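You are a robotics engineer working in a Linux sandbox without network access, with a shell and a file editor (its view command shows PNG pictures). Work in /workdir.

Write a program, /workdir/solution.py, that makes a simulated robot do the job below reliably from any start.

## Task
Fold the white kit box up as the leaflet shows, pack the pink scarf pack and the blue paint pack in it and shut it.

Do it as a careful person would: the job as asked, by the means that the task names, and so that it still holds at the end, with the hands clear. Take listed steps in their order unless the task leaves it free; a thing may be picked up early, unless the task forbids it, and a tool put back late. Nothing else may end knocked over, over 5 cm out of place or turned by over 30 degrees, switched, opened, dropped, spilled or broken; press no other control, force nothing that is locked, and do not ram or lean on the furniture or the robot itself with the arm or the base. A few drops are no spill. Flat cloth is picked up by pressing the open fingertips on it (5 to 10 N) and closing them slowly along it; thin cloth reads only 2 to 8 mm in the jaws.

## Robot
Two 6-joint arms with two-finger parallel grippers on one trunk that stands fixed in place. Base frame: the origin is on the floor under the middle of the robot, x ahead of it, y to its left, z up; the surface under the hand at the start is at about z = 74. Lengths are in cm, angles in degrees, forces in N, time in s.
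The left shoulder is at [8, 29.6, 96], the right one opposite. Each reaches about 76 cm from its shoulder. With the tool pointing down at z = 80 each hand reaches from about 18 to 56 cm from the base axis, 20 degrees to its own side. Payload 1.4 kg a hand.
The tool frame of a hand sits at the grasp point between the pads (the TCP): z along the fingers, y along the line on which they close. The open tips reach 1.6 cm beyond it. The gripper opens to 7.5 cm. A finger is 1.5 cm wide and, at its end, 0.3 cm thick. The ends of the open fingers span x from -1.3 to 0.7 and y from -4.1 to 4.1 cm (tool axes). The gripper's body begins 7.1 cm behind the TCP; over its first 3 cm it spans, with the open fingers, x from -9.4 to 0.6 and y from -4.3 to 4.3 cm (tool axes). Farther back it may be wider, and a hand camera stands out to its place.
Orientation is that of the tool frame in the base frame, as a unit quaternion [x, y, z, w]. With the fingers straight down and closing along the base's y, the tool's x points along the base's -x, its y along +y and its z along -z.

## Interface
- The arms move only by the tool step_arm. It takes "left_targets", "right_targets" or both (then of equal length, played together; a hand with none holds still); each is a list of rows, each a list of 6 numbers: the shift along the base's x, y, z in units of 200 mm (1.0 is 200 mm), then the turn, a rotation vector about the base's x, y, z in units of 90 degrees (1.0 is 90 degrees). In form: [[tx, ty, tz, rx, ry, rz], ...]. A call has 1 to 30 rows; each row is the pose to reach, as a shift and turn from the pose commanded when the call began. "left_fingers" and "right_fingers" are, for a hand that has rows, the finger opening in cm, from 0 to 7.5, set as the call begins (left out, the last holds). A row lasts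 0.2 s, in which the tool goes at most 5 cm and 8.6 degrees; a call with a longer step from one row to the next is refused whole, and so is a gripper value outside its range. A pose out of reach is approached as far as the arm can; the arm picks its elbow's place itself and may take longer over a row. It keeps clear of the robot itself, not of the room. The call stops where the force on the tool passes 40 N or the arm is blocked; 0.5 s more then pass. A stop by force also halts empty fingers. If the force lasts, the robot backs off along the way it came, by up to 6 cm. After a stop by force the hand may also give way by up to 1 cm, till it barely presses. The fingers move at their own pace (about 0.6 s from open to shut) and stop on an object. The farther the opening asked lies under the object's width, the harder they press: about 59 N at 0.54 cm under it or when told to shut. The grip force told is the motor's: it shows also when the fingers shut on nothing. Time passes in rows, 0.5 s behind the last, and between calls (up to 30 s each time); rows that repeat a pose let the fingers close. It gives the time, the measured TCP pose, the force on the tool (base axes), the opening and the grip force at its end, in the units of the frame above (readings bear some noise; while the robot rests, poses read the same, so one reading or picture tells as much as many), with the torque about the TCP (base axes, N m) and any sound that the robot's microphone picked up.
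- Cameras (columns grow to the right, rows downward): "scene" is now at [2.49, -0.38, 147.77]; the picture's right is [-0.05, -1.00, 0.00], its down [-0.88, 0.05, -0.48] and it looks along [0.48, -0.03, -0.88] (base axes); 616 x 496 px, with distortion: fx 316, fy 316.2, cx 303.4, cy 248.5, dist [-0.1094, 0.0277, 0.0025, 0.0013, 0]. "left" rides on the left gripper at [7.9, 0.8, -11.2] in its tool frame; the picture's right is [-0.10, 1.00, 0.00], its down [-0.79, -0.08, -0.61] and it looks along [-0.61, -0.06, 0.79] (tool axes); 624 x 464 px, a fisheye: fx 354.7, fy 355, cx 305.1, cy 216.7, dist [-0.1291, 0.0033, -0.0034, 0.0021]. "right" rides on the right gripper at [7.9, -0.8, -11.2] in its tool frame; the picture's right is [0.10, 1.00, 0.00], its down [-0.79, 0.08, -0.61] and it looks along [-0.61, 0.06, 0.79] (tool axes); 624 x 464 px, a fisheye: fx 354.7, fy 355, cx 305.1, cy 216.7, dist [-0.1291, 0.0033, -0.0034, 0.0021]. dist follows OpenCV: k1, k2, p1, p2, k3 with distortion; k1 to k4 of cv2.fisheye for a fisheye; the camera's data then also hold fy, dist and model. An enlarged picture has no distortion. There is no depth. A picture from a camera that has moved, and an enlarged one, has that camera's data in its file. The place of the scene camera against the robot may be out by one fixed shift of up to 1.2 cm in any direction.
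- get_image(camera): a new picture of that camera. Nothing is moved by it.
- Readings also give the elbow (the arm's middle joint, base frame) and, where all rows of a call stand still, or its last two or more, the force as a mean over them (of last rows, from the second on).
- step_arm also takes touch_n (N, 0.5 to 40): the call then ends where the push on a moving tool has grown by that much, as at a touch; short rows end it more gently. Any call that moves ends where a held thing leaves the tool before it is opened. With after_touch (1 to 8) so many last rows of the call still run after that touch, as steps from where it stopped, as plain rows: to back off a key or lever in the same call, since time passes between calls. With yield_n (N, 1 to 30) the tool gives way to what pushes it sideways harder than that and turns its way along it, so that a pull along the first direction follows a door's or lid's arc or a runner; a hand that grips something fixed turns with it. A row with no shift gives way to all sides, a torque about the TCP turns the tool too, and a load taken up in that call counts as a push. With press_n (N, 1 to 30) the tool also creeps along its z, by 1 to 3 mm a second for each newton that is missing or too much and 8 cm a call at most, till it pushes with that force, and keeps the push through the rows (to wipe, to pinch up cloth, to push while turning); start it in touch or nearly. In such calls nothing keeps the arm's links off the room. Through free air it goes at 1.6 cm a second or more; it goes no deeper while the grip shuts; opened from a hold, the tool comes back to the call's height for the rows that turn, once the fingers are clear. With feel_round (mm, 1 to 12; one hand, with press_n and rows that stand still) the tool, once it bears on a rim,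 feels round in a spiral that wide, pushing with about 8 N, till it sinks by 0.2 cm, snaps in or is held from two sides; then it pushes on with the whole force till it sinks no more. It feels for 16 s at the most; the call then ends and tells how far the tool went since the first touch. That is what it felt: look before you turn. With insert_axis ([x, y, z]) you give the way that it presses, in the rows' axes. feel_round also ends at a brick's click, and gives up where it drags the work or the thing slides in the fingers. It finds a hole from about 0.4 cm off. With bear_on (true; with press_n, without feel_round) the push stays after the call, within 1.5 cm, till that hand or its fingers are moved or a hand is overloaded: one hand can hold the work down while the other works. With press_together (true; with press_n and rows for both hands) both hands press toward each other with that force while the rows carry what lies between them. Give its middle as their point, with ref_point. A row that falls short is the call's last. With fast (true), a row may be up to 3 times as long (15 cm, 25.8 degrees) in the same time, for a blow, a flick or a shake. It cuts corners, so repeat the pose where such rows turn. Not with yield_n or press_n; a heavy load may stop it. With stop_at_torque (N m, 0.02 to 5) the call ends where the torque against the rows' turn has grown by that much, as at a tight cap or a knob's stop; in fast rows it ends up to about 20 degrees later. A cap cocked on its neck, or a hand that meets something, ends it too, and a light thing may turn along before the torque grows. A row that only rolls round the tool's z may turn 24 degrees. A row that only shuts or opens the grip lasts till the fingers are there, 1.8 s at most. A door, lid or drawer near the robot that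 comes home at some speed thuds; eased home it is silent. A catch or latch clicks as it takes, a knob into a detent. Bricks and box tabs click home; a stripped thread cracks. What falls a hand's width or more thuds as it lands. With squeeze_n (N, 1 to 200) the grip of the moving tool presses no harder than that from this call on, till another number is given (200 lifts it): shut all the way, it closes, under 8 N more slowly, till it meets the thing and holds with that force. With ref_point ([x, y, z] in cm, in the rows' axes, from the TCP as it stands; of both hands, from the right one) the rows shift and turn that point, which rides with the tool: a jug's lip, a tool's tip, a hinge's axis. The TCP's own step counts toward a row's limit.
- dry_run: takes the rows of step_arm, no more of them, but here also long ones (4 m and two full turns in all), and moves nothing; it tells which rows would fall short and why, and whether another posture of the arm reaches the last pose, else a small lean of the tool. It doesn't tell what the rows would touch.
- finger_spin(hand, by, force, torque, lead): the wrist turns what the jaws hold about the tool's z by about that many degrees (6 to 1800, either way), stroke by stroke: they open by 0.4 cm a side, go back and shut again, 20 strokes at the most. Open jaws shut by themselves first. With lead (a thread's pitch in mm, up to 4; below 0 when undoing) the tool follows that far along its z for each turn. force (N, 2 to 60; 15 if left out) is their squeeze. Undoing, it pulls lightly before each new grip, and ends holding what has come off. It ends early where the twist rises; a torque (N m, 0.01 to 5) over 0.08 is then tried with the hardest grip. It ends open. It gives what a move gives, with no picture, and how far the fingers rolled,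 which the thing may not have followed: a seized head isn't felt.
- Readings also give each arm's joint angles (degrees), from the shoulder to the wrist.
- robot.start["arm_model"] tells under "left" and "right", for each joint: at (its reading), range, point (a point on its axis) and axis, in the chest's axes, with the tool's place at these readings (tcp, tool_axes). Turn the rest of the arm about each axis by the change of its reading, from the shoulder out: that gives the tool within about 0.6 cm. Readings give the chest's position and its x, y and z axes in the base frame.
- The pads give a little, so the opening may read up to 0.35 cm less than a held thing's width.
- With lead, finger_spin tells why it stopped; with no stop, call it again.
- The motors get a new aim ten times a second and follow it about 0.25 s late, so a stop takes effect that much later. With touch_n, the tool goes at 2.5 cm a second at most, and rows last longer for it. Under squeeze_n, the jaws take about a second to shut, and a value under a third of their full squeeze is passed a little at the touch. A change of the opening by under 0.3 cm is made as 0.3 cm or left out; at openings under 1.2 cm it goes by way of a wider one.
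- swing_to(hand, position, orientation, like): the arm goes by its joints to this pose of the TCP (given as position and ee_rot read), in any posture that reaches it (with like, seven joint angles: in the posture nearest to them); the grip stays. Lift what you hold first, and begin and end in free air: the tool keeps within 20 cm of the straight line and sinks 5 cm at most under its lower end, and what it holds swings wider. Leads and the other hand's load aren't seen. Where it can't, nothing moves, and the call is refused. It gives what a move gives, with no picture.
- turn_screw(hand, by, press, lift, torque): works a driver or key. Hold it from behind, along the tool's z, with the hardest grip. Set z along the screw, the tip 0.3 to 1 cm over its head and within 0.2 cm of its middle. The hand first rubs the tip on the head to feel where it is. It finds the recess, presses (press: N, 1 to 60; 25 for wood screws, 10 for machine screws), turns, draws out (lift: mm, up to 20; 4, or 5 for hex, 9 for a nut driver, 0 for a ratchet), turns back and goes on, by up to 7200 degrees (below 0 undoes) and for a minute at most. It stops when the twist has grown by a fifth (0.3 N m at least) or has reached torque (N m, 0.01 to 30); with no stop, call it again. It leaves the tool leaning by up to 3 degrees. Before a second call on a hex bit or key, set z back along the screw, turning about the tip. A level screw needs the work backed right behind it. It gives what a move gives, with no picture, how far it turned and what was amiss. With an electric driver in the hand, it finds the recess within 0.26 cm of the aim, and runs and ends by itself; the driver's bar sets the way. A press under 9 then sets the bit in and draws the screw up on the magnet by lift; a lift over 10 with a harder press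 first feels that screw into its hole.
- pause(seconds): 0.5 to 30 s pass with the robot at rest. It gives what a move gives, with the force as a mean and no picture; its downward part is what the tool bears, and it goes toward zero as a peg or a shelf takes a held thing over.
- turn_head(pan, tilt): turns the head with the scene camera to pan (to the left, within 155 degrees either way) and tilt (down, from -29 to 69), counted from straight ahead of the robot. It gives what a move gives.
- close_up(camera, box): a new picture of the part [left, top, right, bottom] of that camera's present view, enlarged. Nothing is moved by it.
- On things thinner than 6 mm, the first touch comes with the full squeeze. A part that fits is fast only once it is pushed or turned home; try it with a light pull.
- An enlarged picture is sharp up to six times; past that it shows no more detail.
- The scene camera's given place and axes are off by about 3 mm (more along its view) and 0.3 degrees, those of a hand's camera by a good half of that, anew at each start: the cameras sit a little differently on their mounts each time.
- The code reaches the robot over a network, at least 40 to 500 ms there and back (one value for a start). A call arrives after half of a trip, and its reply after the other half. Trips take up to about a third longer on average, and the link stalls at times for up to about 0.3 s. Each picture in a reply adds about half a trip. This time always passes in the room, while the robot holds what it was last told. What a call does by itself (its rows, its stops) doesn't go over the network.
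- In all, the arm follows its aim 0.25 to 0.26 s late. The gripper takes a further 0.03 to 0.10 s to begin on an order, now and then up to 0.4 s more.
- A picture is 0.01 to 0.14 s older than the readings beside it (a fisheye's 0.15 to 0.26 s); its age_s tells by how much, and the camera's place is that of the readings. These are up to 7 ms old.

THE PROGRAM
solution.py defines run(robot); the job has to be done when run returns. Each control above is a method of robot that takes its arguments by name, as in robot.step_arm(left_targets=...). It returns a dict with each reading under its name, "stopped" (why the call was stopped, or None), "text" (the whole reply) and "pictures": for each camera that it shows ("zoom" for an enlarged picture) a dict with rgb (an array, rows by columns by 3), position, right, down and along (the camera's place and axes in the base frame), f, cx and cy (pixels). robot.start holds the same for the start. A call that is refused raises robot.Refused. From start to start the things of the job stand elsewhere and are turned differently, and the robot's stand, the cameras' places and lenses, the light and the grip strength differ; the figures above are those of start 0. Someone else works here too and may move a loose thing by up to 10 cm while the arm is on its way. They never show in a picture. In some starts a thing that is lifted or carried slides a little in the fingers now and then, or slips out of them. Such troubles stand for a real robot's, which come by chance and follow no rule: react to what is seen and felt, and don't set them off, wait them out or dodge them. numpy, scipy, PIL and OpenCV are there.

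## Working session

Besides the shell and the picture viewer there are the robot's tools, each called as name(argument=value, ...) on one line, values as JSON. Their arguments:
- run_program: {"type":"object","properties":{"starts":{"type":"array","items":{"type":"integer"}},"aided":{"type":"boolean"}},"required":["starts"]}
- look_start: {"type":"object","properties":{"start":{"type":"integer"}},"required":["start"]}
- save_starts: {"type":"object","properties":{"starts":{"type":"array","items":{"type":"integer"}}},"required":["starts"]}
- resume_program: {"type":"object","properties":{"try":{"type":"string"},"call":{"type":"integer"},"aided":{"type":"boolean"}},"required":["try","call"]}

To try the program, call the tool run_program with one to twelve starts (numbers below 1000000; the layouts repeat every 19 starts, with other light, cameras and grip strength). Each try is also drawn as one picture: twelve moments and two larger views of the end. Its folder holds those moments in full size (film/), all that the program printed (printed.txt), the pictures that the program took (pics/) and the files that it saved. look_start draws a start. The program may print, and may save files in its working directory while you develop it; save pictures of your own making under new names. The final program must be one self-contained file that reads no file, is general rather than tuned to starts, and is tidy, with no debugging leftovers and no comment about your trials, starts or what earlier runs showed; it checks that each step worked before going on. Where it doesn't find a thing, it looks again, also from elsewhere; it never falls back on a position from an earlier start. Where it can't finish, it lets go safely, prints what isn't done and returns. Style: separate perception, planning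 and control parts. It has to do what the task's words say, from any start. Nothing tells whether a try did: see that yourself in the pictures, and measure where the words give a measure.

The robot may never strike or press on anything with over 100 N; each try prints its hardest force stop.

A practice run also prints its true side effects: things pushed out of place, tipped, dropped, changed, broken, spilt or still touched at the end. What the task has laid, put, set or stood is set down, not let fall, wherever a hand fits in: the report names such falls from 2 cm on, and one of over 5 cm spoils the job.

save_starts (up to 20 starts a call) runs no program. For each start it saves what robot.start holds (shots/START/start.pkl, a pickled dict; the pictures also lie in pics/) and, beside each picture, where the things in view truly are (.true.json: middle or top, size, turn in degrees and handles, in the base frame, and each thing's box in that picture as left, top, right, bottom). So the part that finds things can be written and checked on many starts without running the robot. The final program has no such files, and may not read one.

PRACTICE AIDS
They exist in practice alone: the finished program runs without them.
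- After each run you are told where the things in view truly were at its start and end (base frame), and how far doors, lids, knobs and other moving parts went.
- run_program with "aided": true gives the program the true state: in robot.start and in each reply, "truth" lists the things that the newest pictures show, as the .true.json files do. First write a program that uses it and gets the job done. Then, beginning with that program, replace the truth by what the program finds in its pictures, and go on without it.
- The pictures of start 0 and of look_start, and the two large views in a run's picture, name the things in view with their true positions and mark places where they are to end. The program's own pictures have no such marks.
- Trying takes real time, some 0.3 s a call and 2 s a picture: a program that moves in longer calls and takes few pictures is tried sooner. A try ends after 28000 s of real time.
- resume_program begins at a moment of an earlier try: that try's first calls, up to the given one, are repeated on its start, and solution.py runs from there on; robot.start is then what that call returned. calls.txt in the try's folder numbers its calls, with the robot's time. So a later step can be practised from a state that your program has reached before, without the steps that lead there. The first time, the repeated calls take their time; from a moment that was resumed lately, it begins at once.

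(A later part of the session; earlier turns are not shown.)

```bash
cd /workdir && ls && cat lib2.py
```

```text
__pycache__
lib0.py
lib1.py
lib2.py
ops1.py
ops2.py
pics
runs
shots
solution.py
start0
tools
import json, pickle, time, itertools
import numpy as np
from scipy.spatial.transform import Rotation as Rot
np.set_printoptions(precision=2, suppress=True, linewidth=200)
X,Y,Z=np.eye(3)
TABLE=74.
SIGN={'left':1,'right':-1}
OTHER={'left':'right','right':'left'}
def unit(v):
    v=np.asarray(v,float); return v/np.linalg.norm(v,axis=-1,keepdims=True)
def rot(axis,deg):
    x,y,z=axis;K=np.array([[0,-z,y],[z,0,-x],[-y,x,0.]]);t=np.radians(deg)
    return np.eye(3)+np.sin(t)*K+(1-np.cos(t))*K@K
def heading(deg):
    t=np.radians(deg);return np.stack([np.cos(t),np.sin(t),0*t],-1)
def down(yaw=0.,pitch=0.,roll=0.):
    return rot(Z,yaw)@rot(X,roll)@rot(Y,-pitch)@np.diag([-1.,1,-1])
def dot(a,b): return (a*b).sum(-1)
def wrap(a): return (a+180)%360-180
WRIST=np.array([-4.4,0,-16.63])
LO=np.array([-148,-88,2,-88,2,-118.]);HI=np.array([173,118,175,88,178,118.])
def ik(h,p,R):
    sg=SIGN[h];W=p+R@WRIST-[6,30*sg,96]
    az=np.degrees(np.arctan2(W[...,1],W[...,0]));r=heading(az);n=heading(az+90);z=R[...,2];x=R[...,0]
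    s=dot(z,n);d=unit(z-s[...,None]*n)
    e3=(np.degrees(np.arctan2(d[...,2],dot(d,r)))+270)%360-270
    a=dot(W,r)-2-7.4*dot(d,r);b=W[...,2]-7.4*d[...,2];L=np.hypot(a,b)
    c=(L*L+26.4**2-25.23**2)/(2*L*26.4)
    e1=np.arctan2(b,a)+np.arccos(np.where(abs(c)>1,np.nan,c))
    e2=np.degrees(np.arctan2(b-26.4*np.sin(e1),a-26.4*np.cos(e1)))
    q2=90-np.degrees(e1);q3=103.77-q2-e2;w=np.cross(n,d)
    rho=np.degrees(np.arctan2(dot(x,np.cross(z,w)),dot(x,w)))
    return np.stack([-sg*az,q2,q3,90-q2-q3-e3,90+sg*np.degrees(np.arcsin(np.clip(s,-1,1))),-sg*rho],-1)
def fk(h,q):
    sg=SIGN[h];r=heading(-sg*q[...,0]);n=heading(90-sg*q[...,0])
    cs=lambda a:(np.cos(np.radians(a))[...,None],np.sin(np.radians(a))[...,None])
    def e(a): c,s=cs(a);return r*c+Z*s
    P0=np.array([6,30*sg,96.])+0*r;P1=P0+2*r;P2=P1+26.4*e(90-q[...,1]);P3=P2+25.23*e(103.77-q[...,1]-q[...,2])
    d=e(90-q[...,1]-q[...,2]-q[...,3]);W=P3+7.4*d;a=np.cross(d,n)
    c,s=cs(sg*(q[...,4]-90));z=d*c+n*s
    c,s=cs(-sg*q[...,5]);x=-a*c-np.cross(z,a)*s
    R=np.stack([x,np.cross(z,x),z],-1)
    return W-R@WRIST,R,np.stack([P0,P1,P2,P3,W,W],-2),np.stack([-sg*Z+0*r,n,n,n,sg*a,-sg*z],-2)
def margin(q): return np.nan_to_num(np.minimum(q-LO,HI-q).min(-1),nan=-50)
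HAND=np.array([[-3.5,2,-4,2],[-3.5,-2,-4,2],[-10.5,5.5,-9.5,2.2],[-10.5,-5.5,-9.5,2.2],[0,5.5,-9,2.2],[0,-5.5,-9,2.2],
               [-4.4,0,-12,4],[-4.4,0,-17,3.5],[8.3,0,-12,2.6],[3.5,0,-13,2]])
RADII=np.r_[HAND[:,3],3.5,3.5,3.6,3.6,3.6,4.5]
def spheres(h,q):
    p,R,P,_=fk(h,q);e,w=P[...,2,:],P[...,3,:]
    hand=p[...,None,:]+HAND[:,:3]@np.swapaxes(R,-1,-2)
    return np.concatenate([hand,np.stack([(w+P[...,4,:])/2,w,.75*w+.25*e,.5*w+.5*e,.25*w+.75*e,e],-2)],-2)
def body_gap(C):
    g=np.hypot(np.maximum(C[...,0]-15,0),np.maximum(abs(C[...,2]-87)-3,0))
    s=np.hypot(np.hypot(C[...,0]-6,abs(C[...,1])-30),np.maximum(abs(C[...,2]-94)-6,0))-5.5
    return (np.minimum(g,s)-RADII).min(-1)
def arm_gap(A,B): return (np.linalg.norm(A[...,:,None,:]-B[...,None,:,:],axis=-1)-RADII[:,None]-RADII).min((-1,-2))
def ease(h,q):
    C=spheres(h,q);low=(C[...,2:,2]-RADII[2:]).min(-1)-TABLE
    return np.nan_to_num(np.minimum(margin(q),5*np.minimum(body_gap(C),low)),nan=-50)
KQ=np.array([80,80,80,10,10,10.])
def jac(h,q,at):
    p,R,P,A=fk(h,q);return np.cross(A,(p+R@at-P)/100)
def exerted(h,pose,cmd,at=(0,0,1.6)):
    q=ik(h,*pose);qc=ik(h,*cmd);w=1/np.array([.6,.9,1.1,.07,.06,.06])
    return np.linalg.lstsq(jac(h,q,at)*w[:,None],np.radians(qc-q)*KQ*w,rcond=None)[0]
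def project(p,P):
    d=np.asarray(P)-np.array(p['position']);z=d@np.array(p['along']);x=d@np.array(p['right'])/z;y=d@np.array(p['down'])/z
    if p.get('model')=='radial':
        k1,k2,p1,p2,k3=p['dist'];r2=x*x+y*y;s=1+k1*r2+k2*r2*r2+k3*r2**3
        x,y=x*s+2*p1*x*y+p2*(r2+2*x*x),y*s+p1*(r2+2*y*y)+2*p2*x*y
    elif p.get('model')=='fisheye':
        r=np.hypot(x,y)+1e-9;t=np.arctan(r);k=p['dist'];s=t*(1+k[0]*t**2+k[1]*t**4+k[2]*t**6+k[3]*t**8)/r
        x,y=x*s,y*s
    return np.stack([x*p['f']+p['cx'],y*p.get('fy',p['f'])+p['cy']],-1)
def grav(h,q):
    p,R,P,A=fk(h,q)
    pts=[(P[1]+P[2])/2,(P[2]+P[3])/2,(P[3]+P[4])/2,P[4]+R@[0,0,6]];ms=[1.5,1.,.45,.9]
    tau=np.zeros(6)
    for j in range(1,6):
        for k,(x,m) in enumerate(zip(pts,ms)):
            if k>=min(j-1,3): tau[j]+=A[j]@np.cross((x-P[j])/100,-9.81*m*Z)
    return tau
G0=np.array([0,.05,.15,.35,1.2,0])
CAL={13:{'right':[0.092, 0.243, -0.88, 0.885, 1.017, -2.671, -0.038, 0.004, 0.16, -0.128, -0.252, -0.027, 0.387, 0.316, 0.04, 0.0, -0.022, -0.028, 0.099, -0.134, 0.0],
'left':[-0.342, 0.816, -1.251, 1.21, 0.554, 1.392, -0.155, -0.054, 0.032, 0.018, -0.274, -0.007, 0.356, -0.015, 0.008, 0.0, -0.037, 0.007, 0.024, 0.089, 0.0]},
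16:{'right':[-0.213, -0.453, 0.029, 0.204, 0.883, 0.692, -0.047, -0.036, 0.096, -0.101, -0.331, 0.012, 0.159, 0.171, 0.056, 0.0, 0.014, -0.09, 0.006, -0.165, 0.0],
'left':[-0.395, -1.11, 0.004, -1.13, -0.991, 2.553, -0.179, -0.228, 0.124, 0.214, -0.111, 0.006, 0.017, 0.142, -0.051, 0.0, 0.049, 0.045, 0.011, -0.078, 0.0]}}
def mirror(half): return half+[(u,-v) for u,v in half[::-1]]
def flipv(P): return [(u,-v) for u,v in P[::-1]]
# name: parent, a point of the crease, heading in which the panel leaves it, outline on the flat blank
PANELS={'base':(None,(0,0),0,mirror([(8.15,8.65),(-8.15,8.65)])),
 'front wall':('base',(8.15,0),0,mirror([(13.26,8.73),(8.15,8.73)])),
 'wall top':('front wall',(13.26,0),0,mirror([(13.93,8.28),(13.26,8.32)])),
 'inner wall':('wall top',(13.93,0),0,mirror([(18.76,2.93),(19.06,3.12),(19.06,6.18),(18.76,6.37),(18.76,7.99),(13.93,8.28)])),
 'back wall':('base',(-8.15,0),180,mirror([(-8.15,8.6),(-13.26,8.6)])),
 'lid':('back wall',(-13.26,0),180,mirror([(-13.26,8.2),(-28.56,8.2)])),
 'lid flap':('lid',(-28.56,0),180,mirror([(-28.56,7.62),(-32.73,6.45)]))}
for side,sv,f in (('right',1,list),('left',-1,flipv)):
    PANELS[side+' side']=('base',(0,8.65*sv),90*sv,f([(7.83,8.65),(7.83,13.63),(-7.83,13.63),(-7.83,8.65)]))
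    PANELS[side+' front ear']=(side+' side',(7.82,0),0,f([(13.8,8.88),(13.8,12.45),(11.84,13.45),(7.82,13.45),(7.82,8.88)]))
    PANELS[side+' back ear']=(side+' side',(-7.82,0),180,f([(-7.82,8.9),(-7.82,13.45),(-11.6,13.45),(-13.57,12.48),(-13.57,8.9)]))
    PANELS[side+' lid wing']=('lid',(0,8.2*sv),90*sv,f([(-13.82,8.2),(-13.98,8.98),(-14.55,9.83),(-15.46,10.67),(-16.86,11.55),(-18.55,12.37),(-26.17,12.37),(-27.8,8.2)]))
def frames(angles):
    T={}
    for n,(parent,o,a,_) in PANELS.items():
        R=rot(heading(a-90),angles.get(n,0));o=np.r_[o,.125];R0,t0=T.get(parent,(np.eye(3),np.zeros(3)))
        T[n]=R0@R,R0@(o-R@o)+t0
    return T
def rim(P,step=1.):
    P=np.array(P,float);return np.concatenate([np.linspace(a,b,int(np.linalg.norm(b-a)/step)+1,endpoint=False) for a,b in zip(P,np.roll(P,-1,0))])
RIMS={n:np.c_[rim(p[3]),np.full(len(rim(p[3])),.125)] for n,p in PANELS.items()}
def box_points(angles,skip=()):
    P=np.concatenate([RIMS[n]@R.T+t for n,(R,t) in frames(angles).items() if n not in skip]);return P[P[:,2]>1.2]
def hand_gap(tip,R,width,P):
    """least distance from the hand (tip middle, orientation) to the points P"""
    if not len(P): return np.full(tip.shape[:-1],99.)
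    L=(P-tip[...,None,:])@R;x,y,s=L[...,0],abs(L[...,1]),-L[...,2]
    side=np.maximum(width/2-y,y-width/2-.3-.1*s)
    blade=np.maximum(np.maximum(x-.7,.68*(-x-.3-1.05*s)),np.maximum(side,np.maximum(-s,s-8.7)))
    body=np.maximum(np.maximum(abs(x+4.6)-6,y-5),np.maximum(8.7-s,s-22))
    camera=np.linalg.norm(L-[8.3,0,-13.6],axis=-1)-2.6
    return np.minimum(np.minimum(blade,body),camera).min(-1)
PARK={'left':(np.array([28,38,98.]),down(0,10)),'right':(np.array([28,-38,98.]),down(0,10))}
TIP=np.array([0,0,1.6])
class Bot:
    def __init__(s,robot):
        s.robot=robot; s.r=robot.start; s.log=[]; s.n=0; s.cam=None; s.T={}
        s.cmd={h:s.pose(h) for h in SIGN}
        s.note(s.r)
    def note(s,r):
        if 'scene' in r.get('pictures',{}): s.cam=r['pictures']['scene']
        for t in r.get('truth',[]) or []: s.T[t['name'].replace('white kit box ','')]=t
        s.log.append({k:v for k,v in r.items() if k!='pictures'})
        for l in r['text'].split('\n'):
            if not l.startswith(('left_','right_','clock','chest','head','left joints','right joints','stops so')) and s.n and 'pictures' not in r.get('text','')[:0] and not r.get('pictures') and len(l)>3 and not l.startswith('truth'): print('   !!',l[:120])
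        return r
    def call(s,name,**k):
        r=getattr(s.robot,name)(**k); s.n+=1; s.note(r)
        if 'left_position' in r: s.r=r
        return r
    def pose(s,h): return np.array(s.r[h+'_position'],float),Rot.from_quat(s.r[h+'_ee_rot']).as_matrix()
    def show(s,h,tag=''):
        p,R=s.pose(h);c,C=s.cmd[h]
        print(f'[{s.n}] {tag} {h} p',p,'p-cmd',p-c,*[l[:140] for l in s.r['text'].split('\n') if not l.startswith(('left_','right_','clock','chest','head','left joints','right joints'))])
    def move(s,left=None,right=None,lf=None,rf=None,step=4.,turn=8.,hold=0,**kw):
        paths={h:[s.cmd[h]]+[(np.asarray(p,float),R) for p,R in (w if isinstance(w,list) else [w])] for h,w in (('left',left),('right',right)) if w is not None}
        rows={h:[] for h in paths}
        for i in range(1,len(next(iter(paths.values())))):
            n=1
            for h,P in paths.items():
                n=max(n,int(np.ceil(np.linalg.norm(P[i][0]-P[i-1][0])/step-1e-6)),int(np.ceil(np.degrees(Rot.from_matrix(P[i][1]@P[i-1][1].T).magnitude())/turn-1e-6)))
            for h,P in paths.items():
                rv=Rot.from_matrix(P[i][1]@P[i-1][1].T).as_rotvec()
                for k in range(1,n+1):
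                    rows[h].append((P[i-1][0]+(P[i][0]-P[i-1][0])*k/n,Rot.from_rotvec(rv*k/n).as_matrix()@P[i-1][1]))
        for h in rows: rows[h]+=[rows[h][-1]]*hold
        N=len(next(iter(rows.values())));size=20 if N>30 or turn>8 or True and N>20 and max(np.degrees(Rot.from_matrix(w[1]@s.cmd[h][1].T).magnitude()) for h in rows for w in rows[h])>160 else 30
        for a in range(0,N,size):
            k=dict(kw)
            for h in rows:
                c,C=s.cmd[h]
                k[h+'_targets']=[[float(x) for x in np.r_[(p-c)/20,Rot.from_matrix(R@C.T).as_rotvec()/(np.pi/2)]] for p,R in rows[h][a:a+size]]
                f=lf if h=='left' else rf
                if f is not None: k[h+'_fingers']=float(f)
            r=s.call('step_arm',**k)
            for h in rows:
                s.cmd[h]=rows[h][a:a+size][-1]
                if r['stopped'] or 'press_n' in kw or any(x.startswith(h+' hand out') for x in r):
                    if 'press_n' not in kw: s.show(h,'STOP')
                    s.cmd[h]=s.pose(h)
            s.log[-1]['cmd']=dict(s.cmd)
            if r['stopped']: break
        return r
    def go(s,h,w,f=None,**kw): return s.move(**{h:w,h[0]+'f':f},**kw)
    def rel(s,h,d,f=None,**kw): return s.go(h,(s.cmd[h][0]+d,s.cmd[h][1]),f,**kw)
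    def q(s,h): return ik(h,*s.cmd[h])
    def travel(s,h,goal,f=None,floor=8):
        q0,q1=s.q(h),ik(h,*goal);other=spheres(OTHER[h],s.q(OTHER[h]));best=None
        n=int(np.clip(abs(q1-q0).max()/6,2,60));t=np.linspace(0,1,n+1)[1:,None];bump=np.sin(np.pi*t)
        for up,out,side in itertools.product((0,4,8,14),(0,5,10),(0,8,16)):
            p,R,_,_=fk(h,q0+(q1-q0)*t);p=p+bump*[out,side*SIGN[h],up];q=ik(h,p,R)
            v=np.minimum(np.minimum(ease(h,q),5*arm_gap(spheres(h,q),other)),10+5*((p+R@TIP)[:,2]-TABLE-floor))
            v=min(np.nan_to_num(v,nan=-50).min(),10)-.05*(up+out+side)
            if best is None or v>best[0]: best=v,list(zip(p,R))
        if best[0]<0: print('tight travel',h,round(best[0],1))
        if best[0]<-10: raise RuntimeError('no way')
        return s.go(h,best[1],f,step=4.8,turn=8.4)
    def park(s,h): s.travel(h,PARK[h])
    def pic(s,c='scene'): return s.call('get_image',camera=c)['pictures'][c]
    def zoom(s,P,half=50,cam='scene'):
        c=s.cam if cam=='scene' else s.pic(cam)
        x,y=project(c,P);H,W=c['rgb'].shape[:2]
        x=np.clip(x,half,W-half);y=np.clip(y,half*.8,H-half*.8)
        return s.call('close_up',camera=cam,box=[int(x-half),int(y-half*.8),int(x+half),int(y+half*.8)])['pictures']['zoom']
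    def head(s,pan,tilt):
        s.call('turn_head',pan=pan,tilt=tilt); return s.pic()
    def save(s): pickle.dump(s.log,open('log.pkl','wb'))
    def setup(s,key=16):
        if s.cam is None: s.pic()
        s.X={h:np.array(x) for h,x in CAL[key].items()}; s.box()
    def box(s):
        b=s.T['white kit box'];c,a=np.r_[b['centre'][:2],74.],b['yaw']-90
        ax=[(np.array(s.T[n]['axis'][:2]),o) for n,o in (('right side',0),('left side',180),('front wall',-90),('back wall',90)) if n in s.T]
        d=[(np.degrees(np.arctan2(v[1],v[0]))-o-a+180)%360-180 for v,o in ax];d=[x for x in d if abs(x)<1.1]
        s.c=c;s.a=a+(np.mean(d) if d else 0);s.M=rot(Z,s.a)
    def ang(s,n): return s.T[n]['now'] if n in s.T else 84 if 'side' in n else 0
    def angles(s): return {n:s.ang(n) for n in PANELS if n!='base'}
    def B(s,x,y,z): return s.c+s.M@[x,y,z]
    def true(s,h):
        x=s.X[h];q=ik(h,*s.pose(h));p,R,_,_=fk(h,q+x[:6]+(G0+x[15:])*grav(h,q));return p+x[12:15],R
    def aim(s,h,p,R,F=None,at=TIP):
        x=s.X[h];q=ik(h,p-x[12:15],R)
        if np.isnan(q).any(): raise RuntimeError(f'unreachable {h} {p} {R}')
        if margin(q)<-2: raise RuntimeError(f'LIMIT {h} {q}')
        J=jac(h,q,at);q=q-x[:6]-(G0+x[15:])*grav(h,q)
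        if F is not None: q=q+np.degrees(J@F/KQ)
        return fk(h,q)[:2]
    def P(s,h,pt,L,at=TIP,F=None,fat=None):
        R=s.M@L;at=np.array(at,float)
        return s.aim(h,s.B(*pt)-R@at,R,None if F is None else s.M@F,at if fat is None else np.array(fat,float))
    def Q(s,h,poses):
        R=s.M@np.array([w[1] for w in poses]);return ik(h,s.c+np.array([w[0] for w in poses],float)@s.M.T-R@TIP,R)
    def W(s,h): return s.r[h+'_gripper_width']
    def tips(s,h):
        p,R=s.true(h);w=s.W(h)/2
        return s.M.T@(p+R@[0,-w,1.6]-s.c),s.M.T@(p+R@[0,w,1.6]-s.c)
    def st(s,h,tag='',only=None):
        i,o=s.tips(h);bx=s.T['white kit box']
        sh=lambda n:''.join(w[0] for w in n.split()).upper()
        F=s.M.T@exerted(h,s.pose(h),s.cmd[h])
        f=lambda x,n=1:'('+' '.join(f'{v:.{n}f}' for v in x)+')'
        A={n:t['now'] for n,t in sorted(s.T.items()) if 'now' in t};old=getattr(s,'old',{})
        ch={n:v for n,v in A.items() if abs(v-old.get(n,0))>.9};s.old={**old,**ch}
        print(f'[{s.n}] {tag} {h[0]}',f(i)+f(o) if s.W(h)>.6 else f((i+o)/2)+f'w{s.W(h):.2f}','F',f(F,0),'box',f(s.M.T@(np.array(bx['centre'])-s.c)),f"{wrap(bx['yaw']-90-s.a):.0f}",bx['tilt'] or '',' '.join(f"{sh(n)}={v:.0f}" for n,v in ch.items()))
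def run(robot):
    b=Bot(robot)
    try: exp(b)
    finally: b.save()
```

```bash
cd /workdir && cat ops2.py && cat tools/mk.sh && tail -60 solution.py
```

```text
def lost(v): return float(np.nan_to_num(v,nan=-50).min())
def hold_plan(b,h,spots,avoid=None,P=None):
    best=None;P=box_points(b.angles()) if P is None else P
    opts=list(itertools.product((-20,-10,0,15,30),(-30,-15,0,15,30),range(-105,106,15)))
    cost=np.array([.15*(abs(p-10)+abs(r))+.02*abs(s) for p,r,s in opts])
    for pt in spots:
        w=b.B(*pt,0);az=np.degrees(np.arctan2(w[1]-30*SIGN[h],w[0]-6))-b.a
        L=np.array([down(az,p,r)@rot(Z,s) for p,r,s in opts]);tip=np.r_[pt,.25]+0*L[:,0];R=b.M@L
        q,q9=[ik(h,b.B(*pt,z)-R@TIP,R) for z in (0,8)]
        v=np.minimum(np.minimum(ease(h,q),ease(h,q9)),10*np.minimum(hand_gap(tip,L,0,P),hand_gap(tip+3*Z,L,0,P)))
        ok=v>0
        if avoid is not None: v[ok]=np.minimum(v[ok],np.nan_to_num(4*arm_gap(spheres(h,q[ok])[:,None],avoid).min(-1),nan=-50))
        t=np.minimum(v,12)*2+np.minimum(v,25)*.5-cost;i=t.argmax()
        if best is None or t[i]>best[0]: best=t[i],pt,L[i],opts[i],v[i]
    print('hold',h,round(best[4]),best[1],best[3]);return best[1:3]
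def hold(b,h,pt,L,F=12):
    b.travel(h,b.P(h,(*pt,9),L),0)
    b.go(h,[b.P(h,(*pt,1),L),b.P(h,(*pt,0),L)],step=2)
    b.go(h,b.P(h,b.tips(h)[0],L,F=-F*Z),step=1);b.st(h,'hold')
def unhold(b,h):
    b.go(h,b.pose(h),step=1);b.rel(h,9*Z)
def clear(b,h):
    if np.linalg.norm(b.cmd[OTHER[h]][0]-PARK[OTHER[h]][0])>1: b.park(OTHER[h])
CREASE={'right side':((0,8.65),90,4.98),'left side':((0,-8.65),-90,4.98),'inner wall':((13.93,0),0,4.83),
        'right lid wing':((-22,8.2),90,4.17),'left lid wing':((-22,-8.2),-90,4.17),'lid flap':((-28.56,0),180,4.17)}
class Crease:
    def __init__(s,b,name,hands=('left','right'),shift=0):
        s.b=b;s.name=name;o,a,s.L=CREASE[name];s.e=heading(a);s.t=np.cross(s.e,Z);s.a=a;best=None;b.box()
        for h,s.flip,s.pitch in itertools.product(hands,(1,-1),range(-20,36,5)):
            s.o=np.r_[o,0.]-shift*s.flip*s.t
            v=min(25,ease(h,b.Q(h,[(s.pt(y,z),s.R(r)) for y,z,r in ((2,0,0),(2,7,0),(2,2.5,45),(-2,2,45),(0,7,30))])).min())-abs(s.pitch)*.3
            if best is None or v>best[0]: best=v,h,s.flip,s.pitch,s.o
        s.v,s.h,s.flip,s.pitch,s.o=best;print(name,best)
    def pt(s,y,z): return s.o+y*s.e+z*Z
    def R(s,roll): return rot(s.t,roll)@down(s.a-90*s.flip,s.pitch)
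    def P(s,y,z,roll,F=0,w=0,mid=False):
        return s.b.P(s.h,s.pt(y,z),s.R(roll),(0,-s.flip*w/2,1.6),-F*Z,(0,0,1.6) if mid else None)
    def inner(s): return (s.b.tips(s.h)[s.flip<0]-s.o)@s.e
    def now(s): return s.b.ang(s.name)+(s.b.ang('wall top') if s.name=='inner wall' else 0)
    def seat(s,d,sq,press):
        b,h=s.b,s.h;b.box();L=s.L*np.cos(np.radians(s.now()));W=min(7.4,L+d+1)
        clear(b,h);b.travel(h,s.P(-d-.2,7,0,0,W),W,floor=6.5)
        b.go(h,[s.P(-d-.2,1,0,0,W),s.P(-d-.2,.2,-1,press,W,True)],step=2)
        b.go(h,s.P(-d,.2,-1,press,L+d+.1,True),0,squeeze_n=sq,hold=7);b.st(h,'seat')
    def lift(s,d=1.4,sq=14,press=18,top=48,turn=12):
        b,h=s.b,s.h;s.seat(d,sq,press);y=s.inner();w=b.W(h)
        b.go(h,[s.P(y,.2,t,press,w-t/80) for t in np.linspace(0,top,int(top/turn)+1)[1:]],turn=25,step=10,fast=True);b.st(h,'rolled')
        b.go(h,s.P(y,.3,top,4,7.4),7.4,hold=1)
        b.go(h,[s.P(y-.5,3,top*.8,0,7.4),s.P(y-1,7,0,0,7.4)]);b.st(h,'done')
    def pinch(s,d=.4):
        b,h=s.b,s.h;th=np.radians(s.now());s.seat(d,10,8);dep=s.L*np.sin(th)
        b.go(h,[s.P(s.L/2*np.cos(t),.2+s.L*np.sin(t)-dep,0,2) for t in np.linspace(th,np.pi/2,4)[1:]],0,squeeze_n=50,hold=3);b.st(h,'pinch')
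        return s.L-dep
    def overfold(s,top=54,wait=20):
        b,h=s.b,s.h;r=s.pinch()
        arc=lambda t:s.P(-r*np.sin(np.radians(t)),.125+r*np.cos(np.radians(t)),t,2)
        b.go(h,[arc(t) for t in np.linspace(0,top,8)]);b.st(h,'over')
        b.call('pause',seconds=wait)
        b.go(h,[arc(t) for t in np.linspace(top,0,8)])
        b.go(h,b.cmd[h],2.5,hold=2)
        b.go(h,s.P(.2,8,0));b.st(h,'done')
    def fold(s,goal=78):
        for k in range(6):
            if s.now()>goal: break
            s.lift() if s.now()<25 else s.overfold()
class Ear:
    def __init__(s,b,su,sv,goal=150,hands=('left','right')):
        s.b=b;s.su=su;s.sv=sv;b.box();best=None
        s.side='right side' if sv>0 else 'left side';s.name=s.side.split()[0]+(' front ear' if su>0 else ' back ear');s.wall=b.ang(s.side);s.now=b.ang(s.name)
        for h,s.flip,s.pitch,s.lead,s.top in itertools.product(hands,(1,-1),(-15,0,15,30),(0,20,40),range(goal,70,-20)):
            if s.flip<0 and s.pitch<0 or s.top<s.now+60 and s.top<goal: continue
            v=ease(h,b.Q(h,s.poses())).min()
            v=min(v,8)*4+min(v,20)*.3-.1*abs(s.pitch)-.15*s.lead-2*(s.flip<0)+.3*s.top
            if best is None or v>best[0]: best=v,h,s.flip,s.pitch,s.lead,s.top
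        v,s.h,s.flip,s.pitch,s.lead,s.top=best;print(s.name,best[1:],ease(s.h,b.Q(s.h,s.poses())).min().round())
    def rest(s): return max(.67*s.top-8,min(s.now+s.lead,s.top))
    def poses(s): return [s.at(s.now+s.lead,4.5),s.at(s.rest(),4.5)]+[s.at(t) for t in np.linspace(s.now+s.lead,s.top,6)]
    def at(s,t,up=0,wall=None):
        """flip>0: gripper body toward the ear's free end"""
        W=rot(X,s.sv*((s.wall if wall is None else wall)-90));az=(0 if s.su>0 else 180)-s.su*s.sv*t
        r,z=(3.4,2.4) if s.flip>0 else (4.4,2.8)
        return np.array([s.su*7.82,s.sv*8.65,.125])+W@(r*heading(az)+z*Z)+up*Z,W@down(az+90*(1-s.flip),s.pitch)
    def fold(s,wait=10):
        b,h=s.b,s.h;t0=s.now+s.lead
        first=lambda up:b.P(h,s.at(s.now+s.lead/2,up)[0],s.at(t0)[1])
        b.travel(h,first(4.5),4+s.lead/13,floor=6.5)
        b.go(h,first(0),step=2)
        b.go(h,b.P(h,*s.at(t0)),0,squeeze_n=40,hold=6);b.st(h,'pinch')
        b.go(h,[b.P(h,*s.at(t,wall=s.wall+(90-s.wall)*min(1,t/90))) for t in np.linspace(t0,s.top,10)]);b.st(h,'over')
        b.call('pause',seconds=wait)
        b.go(h,[b.P(h,*s.at(t)) for t in np.linspace(s.top,s.rest(),5)])
        b.go(h,b.cmd[h],3,hold=2)
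        b.go(h,b.P(h,*s.at(s.rest(),4.5)));b.st(h,'done')
def ear(b,su,sv,goal=150):
    for k in range(3):
        e=Ear(b,su,sv,goal);o=OTHER[e.h]
        spots=[(u,v) for u in (-26,-21,-16,-1,2,12,16) for v in ((-2,2) if -10<u<10 else (-6,0,6)) if np.hypot(u-su*7.8,v-sv*8.6)>12 and (u<-15 or su<0 or u<10)]
        H=hold_plan(b,o,spots,spheres(e.h,b.Q(e.h,e.poses())))
        clear(b,o);hold(b,o,*H)
        e.fold();b.park(e.h);unhold(b,o);b.park(o)
        if e.top==goal: break
def carry(b,goal,sides=(1,-1)):
    b.box();c0,a0=b.c.copy(),b.a;c1=np.r_[goal[:2],TABLE];best=None
    def world(pt,L,t):
        M=rot(Z,a0+(goal[2]-a0)*t);return c0+(c1-c0)*t+M@pt-M@L@TIP,M@L
    for h,sv,u,flip,pitch in itertools.product(SIGN,sides,(-4,0,4),(0,180),(-15,0,15,30)):
        W=rot(X,sv*(b.ang('right side' if sv>0 else 'left side')-90));pt=np.array([u,sv*8.65,.125])+W@[0,0,2.6];L=W@down(flip,pitch)
        w=[world(pt+up*Z,L,t) for t,up in ((0,5),(0,0),(.5,0),(1,0),(1,5))]
        v=min(25,ease(h,ik(h,np.array([x[0] for x in w]),np.array([x[1] for x in w]))).min())-.1*abs(pitch)-.2*abs(u)
        if best is None or v>best[0]: best=v,h,pt,L
    v,h,pt,L=best;print('carry',v,h,pt)
    clear(b,h);b.travel(h,b.aim(h,*world(pt+5*Z,L,0)),3.5,floor=6.5)
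    b.go(h,b.aim(h,*world(pt,L,0)),step=2)
    b.go(h,b.cmd[h],0,squeeze_n=40,hold=5)
    b.go(h,[b.aim(h,*world(pt+.2*Z,L,t)) for t in np.linspace(0,1,6)]+[b.aim(h,*world(pt,L,1))],step=1.5,turn=3)
    b.go(h,b.cmd[h],3,hold=2)
    b.go(h,b.aim(h,*world(pt+5*Z,L,1)));b.box();print('carried',b.c,b.a)
def uz(a): return np.array([np.cos(np.radians(a)),0,np.sin(np.radians(a))])
def ridge(al): return np.array([8.15,0,.125])+5.11*uz(al)
def face(al,psi,r):
    """point on the outer face of the inner wall, r from the first top hinge"""
    b1=min(psi,al+90);return ridge(al)+.67*uz(b1)+(r-.67)*uz(psi)+.125*uz(psi-90)
class Front:
    def __init__(s,b,flip=1,pitch=0,h='left'): s.b=b;s.flip=flip;s.pitch=pitch;s.h=h;s.v=2.*flip*Y
    def R(s,roll): return rot(-Y,roll)@down(-90*s.flip,s.pitch)
    def P(s,pt,roll,F=None,y=0): return s.b.P(s.h,pt+s.v,s.R(roll),(0,s.flip*y,1.6),F)
    def state(s): a=s.b.ang('front wall');return a,a+s.b.ang('wall top')+s.b.ang('inner wall')
    def grab(s,tilt=35,W=3):
        b,h=s.b,s.h;b.box();al,psi=s.state();E=ridge(al)+5.5*uz(psi)
        t=np.array([E[0]-max(0,E[2]-.8)*np.tan(np.radians(tilt))+.1,0,.35]);d=uz(90-tilt)
        b.travel(h,s.P(t+7*d+.4*X,-tilt,y=W/2),W,floor=5)
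        b.go(h,[s.P(t+2*d+.4*X,-tilt,y=W/2),s.P(t+.4*X,-tilt,y=W/2),s.P(t-.4*X,-tilt,-X,y=W/2)],step=1.5);b.st(h,'under')
        r=np.linalg.norm(t-.4*X-ridge(al))
        b.go(h,[s.P(ridge(al)+r*uz(a),-tilt,y=W/2*(1-k)) for k,a in zip((.3,.7,1),np.linspace(10,90-tilt,3))],0,squeeze_n=40,hold=4);b.st(h,'pinched')
        s.r=r;return r
    def lead(s,path,tag,F=None):
        s.b.go(s.h,[s.P(ridge(a)+s.r*uz(p),p-90,F) for a,p in path],step=2);s.b.st(s.h,tag)
    def push(s,al,psi,W=6,r=4.,tilt=-15,last=240,N=5):
        b,h=s.b,s.h;b.box();y=-W/2-.15
        def at(a,p,F=1,gap=0,y=y):
            n=uz(p-90);roll=np.interp(p,(100,170),(tilt,0));pull=np.interp(p,(170,225),(0,3))
            return s.P(face(a,p,r)+gap*n,roll,F*(-np.interp(p,(110,160),(2.5,N))*n+pull*uz(p)),y)
        b.travel(h,s.P(face(al,psi,r)+[1.5,0,5],tilt,y=y),W)
        b.go(h,[at(al,psi,0,1.2),at(al,psi,0)],step=2)
        p0=min(psi+92-al,175)
        b.go(h,[at(al+(90-al)*k,psi+(p0-psi)*k,k) for k in (.3,.6,1)],step=1.5);b.st(h,'up')
        b.go(h,[at(90,p) for p in np.linspace(p0,180,4)],step=1.5);b.st(h,'180')
        b.go(h,[at(90,p) for p in np.linspace(180,last,6)],step=1);b.st(h,'deep')
        z=b.tips(h)[0][2]
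        b.go(h,s.P(np.array([7.8,0,z]),0,-4*Z),0,squeeze_n=12,hold=8);b.st(h,'shut')
        z=b.tips(h)[0][2]
        b.go(h,s.P(np.array([7.8,0,z]),0),0,squeeze_n=30,hold=3);b.st(h,'30')
        b.go(h,s.P(np.array([7.8,0,z]),0),0,squeeze_n=200,hold=3);b.st(h,'60')
        b.go(h,s.P(np.array([7.8,0,z]),0,-10*Z),hold=3);b.st(h,'down')
        b.go(h,s.P(np.array([7.8,0,z]),0),3,hold=2);b.rel(h,7*Z);b.st(h,'done')
#!/bin/bash
cd /workdir; cat lib2.py ops2.py - > solution.py; python3 -m py_compile solution.py
        w=[world(pt+up*Z,L,t) for t,up in ((0,5),(0,0),(.5,0),(1,0),(1,5))]
        v=min(25,ease(h,ik(h,np.array([x[0] for x in w]),np.array([x[1] for x in w]))).min())-.1*abs(pitch)-.2*abs(u)
        if best is None or v>best[0]: best=v,h,pt,L
    v,h,pt,L=best;print('carry',v,h,pt)
    clear(b,h);b.travel(h,b.aim(h,*world(pt+5*Z,L,0)),3.5,floor=6.5)
    b.go(h,b.aim(h,*world(pt,L,0)),step=2)
    b.go(h,b.cmd[h],0,squeeze_n=40,hold=5)
    b.go(h,[b.aim(h,*world(pt+.2*Z,L,t)) for t in np.linspace(0,1,6)]+[b.aim(h,*world(pt,L,1))],step=1.5,turn=3)
    b.go(h,b.cmd[h],3,hold=2)
    b.go(h,b.aim(h,*world(pt+5*Z,L,1)));b.box();print('carried',b.c,b.a)
def uz(a): return np.array([np.cos(np.radians(a)),0,np.sin(np.radians(a))])
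def ridge(al): return np.array([8.15,0,.125])+5.11*uz(al)
def face(al,psi,r):
    """point on the outer face of the inner wall, r from the first top hinge"""
    b1=min(psi,al+90);return ridge(al)+.67*uz(b1)+(r-.67)*uz(psi)+.125*uz(psi-90)
class Front:
    def __init__(s,b,flip=1,pitch=0,h='left'): s.b=b;s.flip=flip;s.pitch=pitch;s.h=h;s.v=2.*flip*Y
    def R(s,roll): return rot(-Y,roll)@down(-90*s.flip,s.pitch)
    def P(s,pt,roll,F=None,y=0): return s.b.P(s.h,pt+s.v,s.R(roll),(0,s.flip*y,1.6),F)
    def state(s): a=s.b.ang('front wall');return a,a+s.b.ang('wall top')+s.b.ang('inner wall')
    def grab(s,tilt=35,W=3):
        b,h=s.b,s.h;b.box();al,psi=s.state();E=ridge(al)+5.5*uz(psi)
        t=np.array([E[0]-max(0,E[2]-.8)*np.tan(np.radians(tilt))+.1,0,.35]);d=uz(90-tilt)
        b.travel(h,s.P(t+7*d+.4*X,-tilt,y=W/2),W,floor=5)
        b.go(h,[s.P(t+2*d+.4*X,-tilt,y=W/2),s.P(t+.4*X,-tilt,y=W/2),s.P(t-.4*X,-tilt,-X,y=W/2)],step=1.5);b.st(h,'under')
        r=np.linalg.norm(t-.4*X-ridge(al))
        b.go(h,[s.P(ridge(al)+r*uz(a),-tilt,y=W/2*(1-k)) for k,a in zip((.3,.7,1),np.linspace(10,90-tilt,3))],0,squeeze_n=40,hold=4);b.st(h,'pinched')
        s.r=r;return r
    def lead(s,path,tag,F=None):
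        s.b.go(s.h,[s.P(ridge(a)+s.r*uz(p),p-90,F) for a,p in path],step=2);s.b.st(s.h,tag)
    def push(s,al,psi,W=6,r=4.,tilt=-15,last=240,N=5):
        b,h=s.b,s.h;b.box();y=-W/2-.15
        def at(a,p,F=1,gap=0,y=y):
            n=uz(p-90);roll=np.interp(p,(100,170),(tilt,0));pull=np.interp(p,(170,225),(0,3))
            return s.P(face(a,p,r)+gap*n,roll,F*(-np.interp(p,(110,160),(2.5,N))*n+pull*uz(p)),y)
        b.travel(h,s.P(face(al,psi,r)+[1.5,0,5],tilt,y=y),W)
        b.go(h,[at(al,psi,0,1.2),at(al,psi,0)],step=2)
        p0=min(psi+92-al,175)
        b.go(h,[at(al+(90-al)*k,psi+(p0-psi)*k,k) for k in (.3,.6,1)],step=1.5);b.st(h,'up')
        b.go(h,[at(90,p) for p in np.linspace(p0,180,4)],step=1.5);b.st(h,'180')
        b.go(h,[at(90,p) for p in np.linspace(180,last,6)],step=1);b.st(h,'deep')
        z=b.tips(h)[0][2]
        b.go(h,s.P(np.array([7.8,0,z]),0,-4*Z),0,squeeze_n=12,hold=8);b.st(h,'shut')
        z=b.tips(h)[0][2]
        b.go(h,s.P(np.array([7.8,0,z]),0),0,squeeze_n=30,hold=3);b.st(h,'30')
        b.go(h,s.P(np.array([7.8,0,z]),0),0,squeeze_n=200,hold=3);b.st(h,'60')
        b.go(h,s.P(np.array([7.8,0,z]),0,-10*Z),hold=3);b.st(h,'down')
        b.go(h,s.P(np.array([7.8,0,z]),0),3,hold=2);b.rel(h,7*Z);b.st(h,'done')
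def exp(b):
    b.setup(16);b.st('left');h='left'
    L=down(0-b.a,10) if 0 else down(-180+90+0,0)@rot(Z,0)
    L=down(-90,0)
    pt=np.array([7.55,0,5.55])
    b.travel(h,b.P(h,pt+4*Z,L),0)
    b.go(h,b.P(h,pt,L),step=1.5);b.st(h,'at')
    for F in (4,8,14,20,26):
        b.go(h,b.P(h,pt-.2*Z,L,F=-F*Z),step=1,hold=1);b.st(h,f'{F}')
    b.go(h,b.P(h,pt,L),step=1.5);b.rel(h,4*Z);b.st(h,'off')
    b.park(h)
    b.zoom(b.B(7,0,2),40)
```

```bash
cd /workdir && ls runs/036_start16 runs/036_start16/film runs/036_start16/pics | head -60; tail -15 runs/036_start16/calls.txt; ls start0/pics; ls tools; cat runs/036_start16/printed.txt | tail -20
```

```text
runs/036_start16:
calls.txt
film
film.png
log.pkl
pics
printed.txt
solution.py

runs/036_start16/film:
00_514s.png
01_514s.png
02_541s.png
03_541s.png
04_541s.png
05_541s.png
06_543s.png
07_543s.png
08_543s.png
09_543s.png
10_558s.png
11_558s.png

runs/036_start16/pics:
269_zoom.json
269_zoom.png
270_scene.json
270_scene.png
281_zoom.json
281_zoom.png
220 540.6 s step_arm
221 542.4 s step_arm
222 542.5 s close_up
223 542.6 s get_image
224 545.8 s step_arm
225 547.0 s step_arm
226 548.1 s step_arm
227 549.3 s step_arm
228 550.5 s step_arm
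229 551.7 s step_arm
230 552.8 s step_arm
231 554.4 s step_arm
232 555.2 s step_arm
233 558.4 s step_arm
234 558.5 s close_up
000_left.json
000_left.png
000_right.json
000_right.png
000_scene.json
000_scene.png
cal0.py
cal1.py
col0.py
fit0.py
geo.py
kin.py
mk.sh
mont.py
parked.py
top.py
[1]  l (29.8 28.4 22.4)(32.1 30.4 22.4) F (0 0 0) box (0.0 0.0 0.1) -0  LBE=66 LS=88 RBE=81 RFE=90 RS=88 WT=76
[3] at l (7.3 -0.0 5.8)w0.00 F (1 0 -1) box (0.0 0.0 0.1) -0  FW=90 IW=103 LFE=90
[4] 4 l (7.5 -0.0 5.3)w0.00 F (1 0 -4) box (0.0 0.0 0.1) -0  IW=101 WT=78
   !! heard: click, click
[5] 8 l (7.4 0.0 5.2)w0.00 F (1 1 -8) box (0.0 0.0 0.1) -0  IW=98 WT=81
[6] 14 l (7.4 0.0 5.2)w0.00 F (1 0 -13) box (0.0 0.0 0.1) -0  
[7] 20 l (7.4 0.1 5.0)w0.00 F (1 0 -19) box (0.0 0.0 0.1) -0  IW=94 WT=85
[8] 26 l (7.4 0.1 4.9)w0.00 F (1 1 -25) box (0.0 0.0 0.1) -0  IW=88 WT=91
[10] off l (7.5 0.2 9.3)w0.00 F (1 0 0) box (0.0 0.0 0.2) -0  
```

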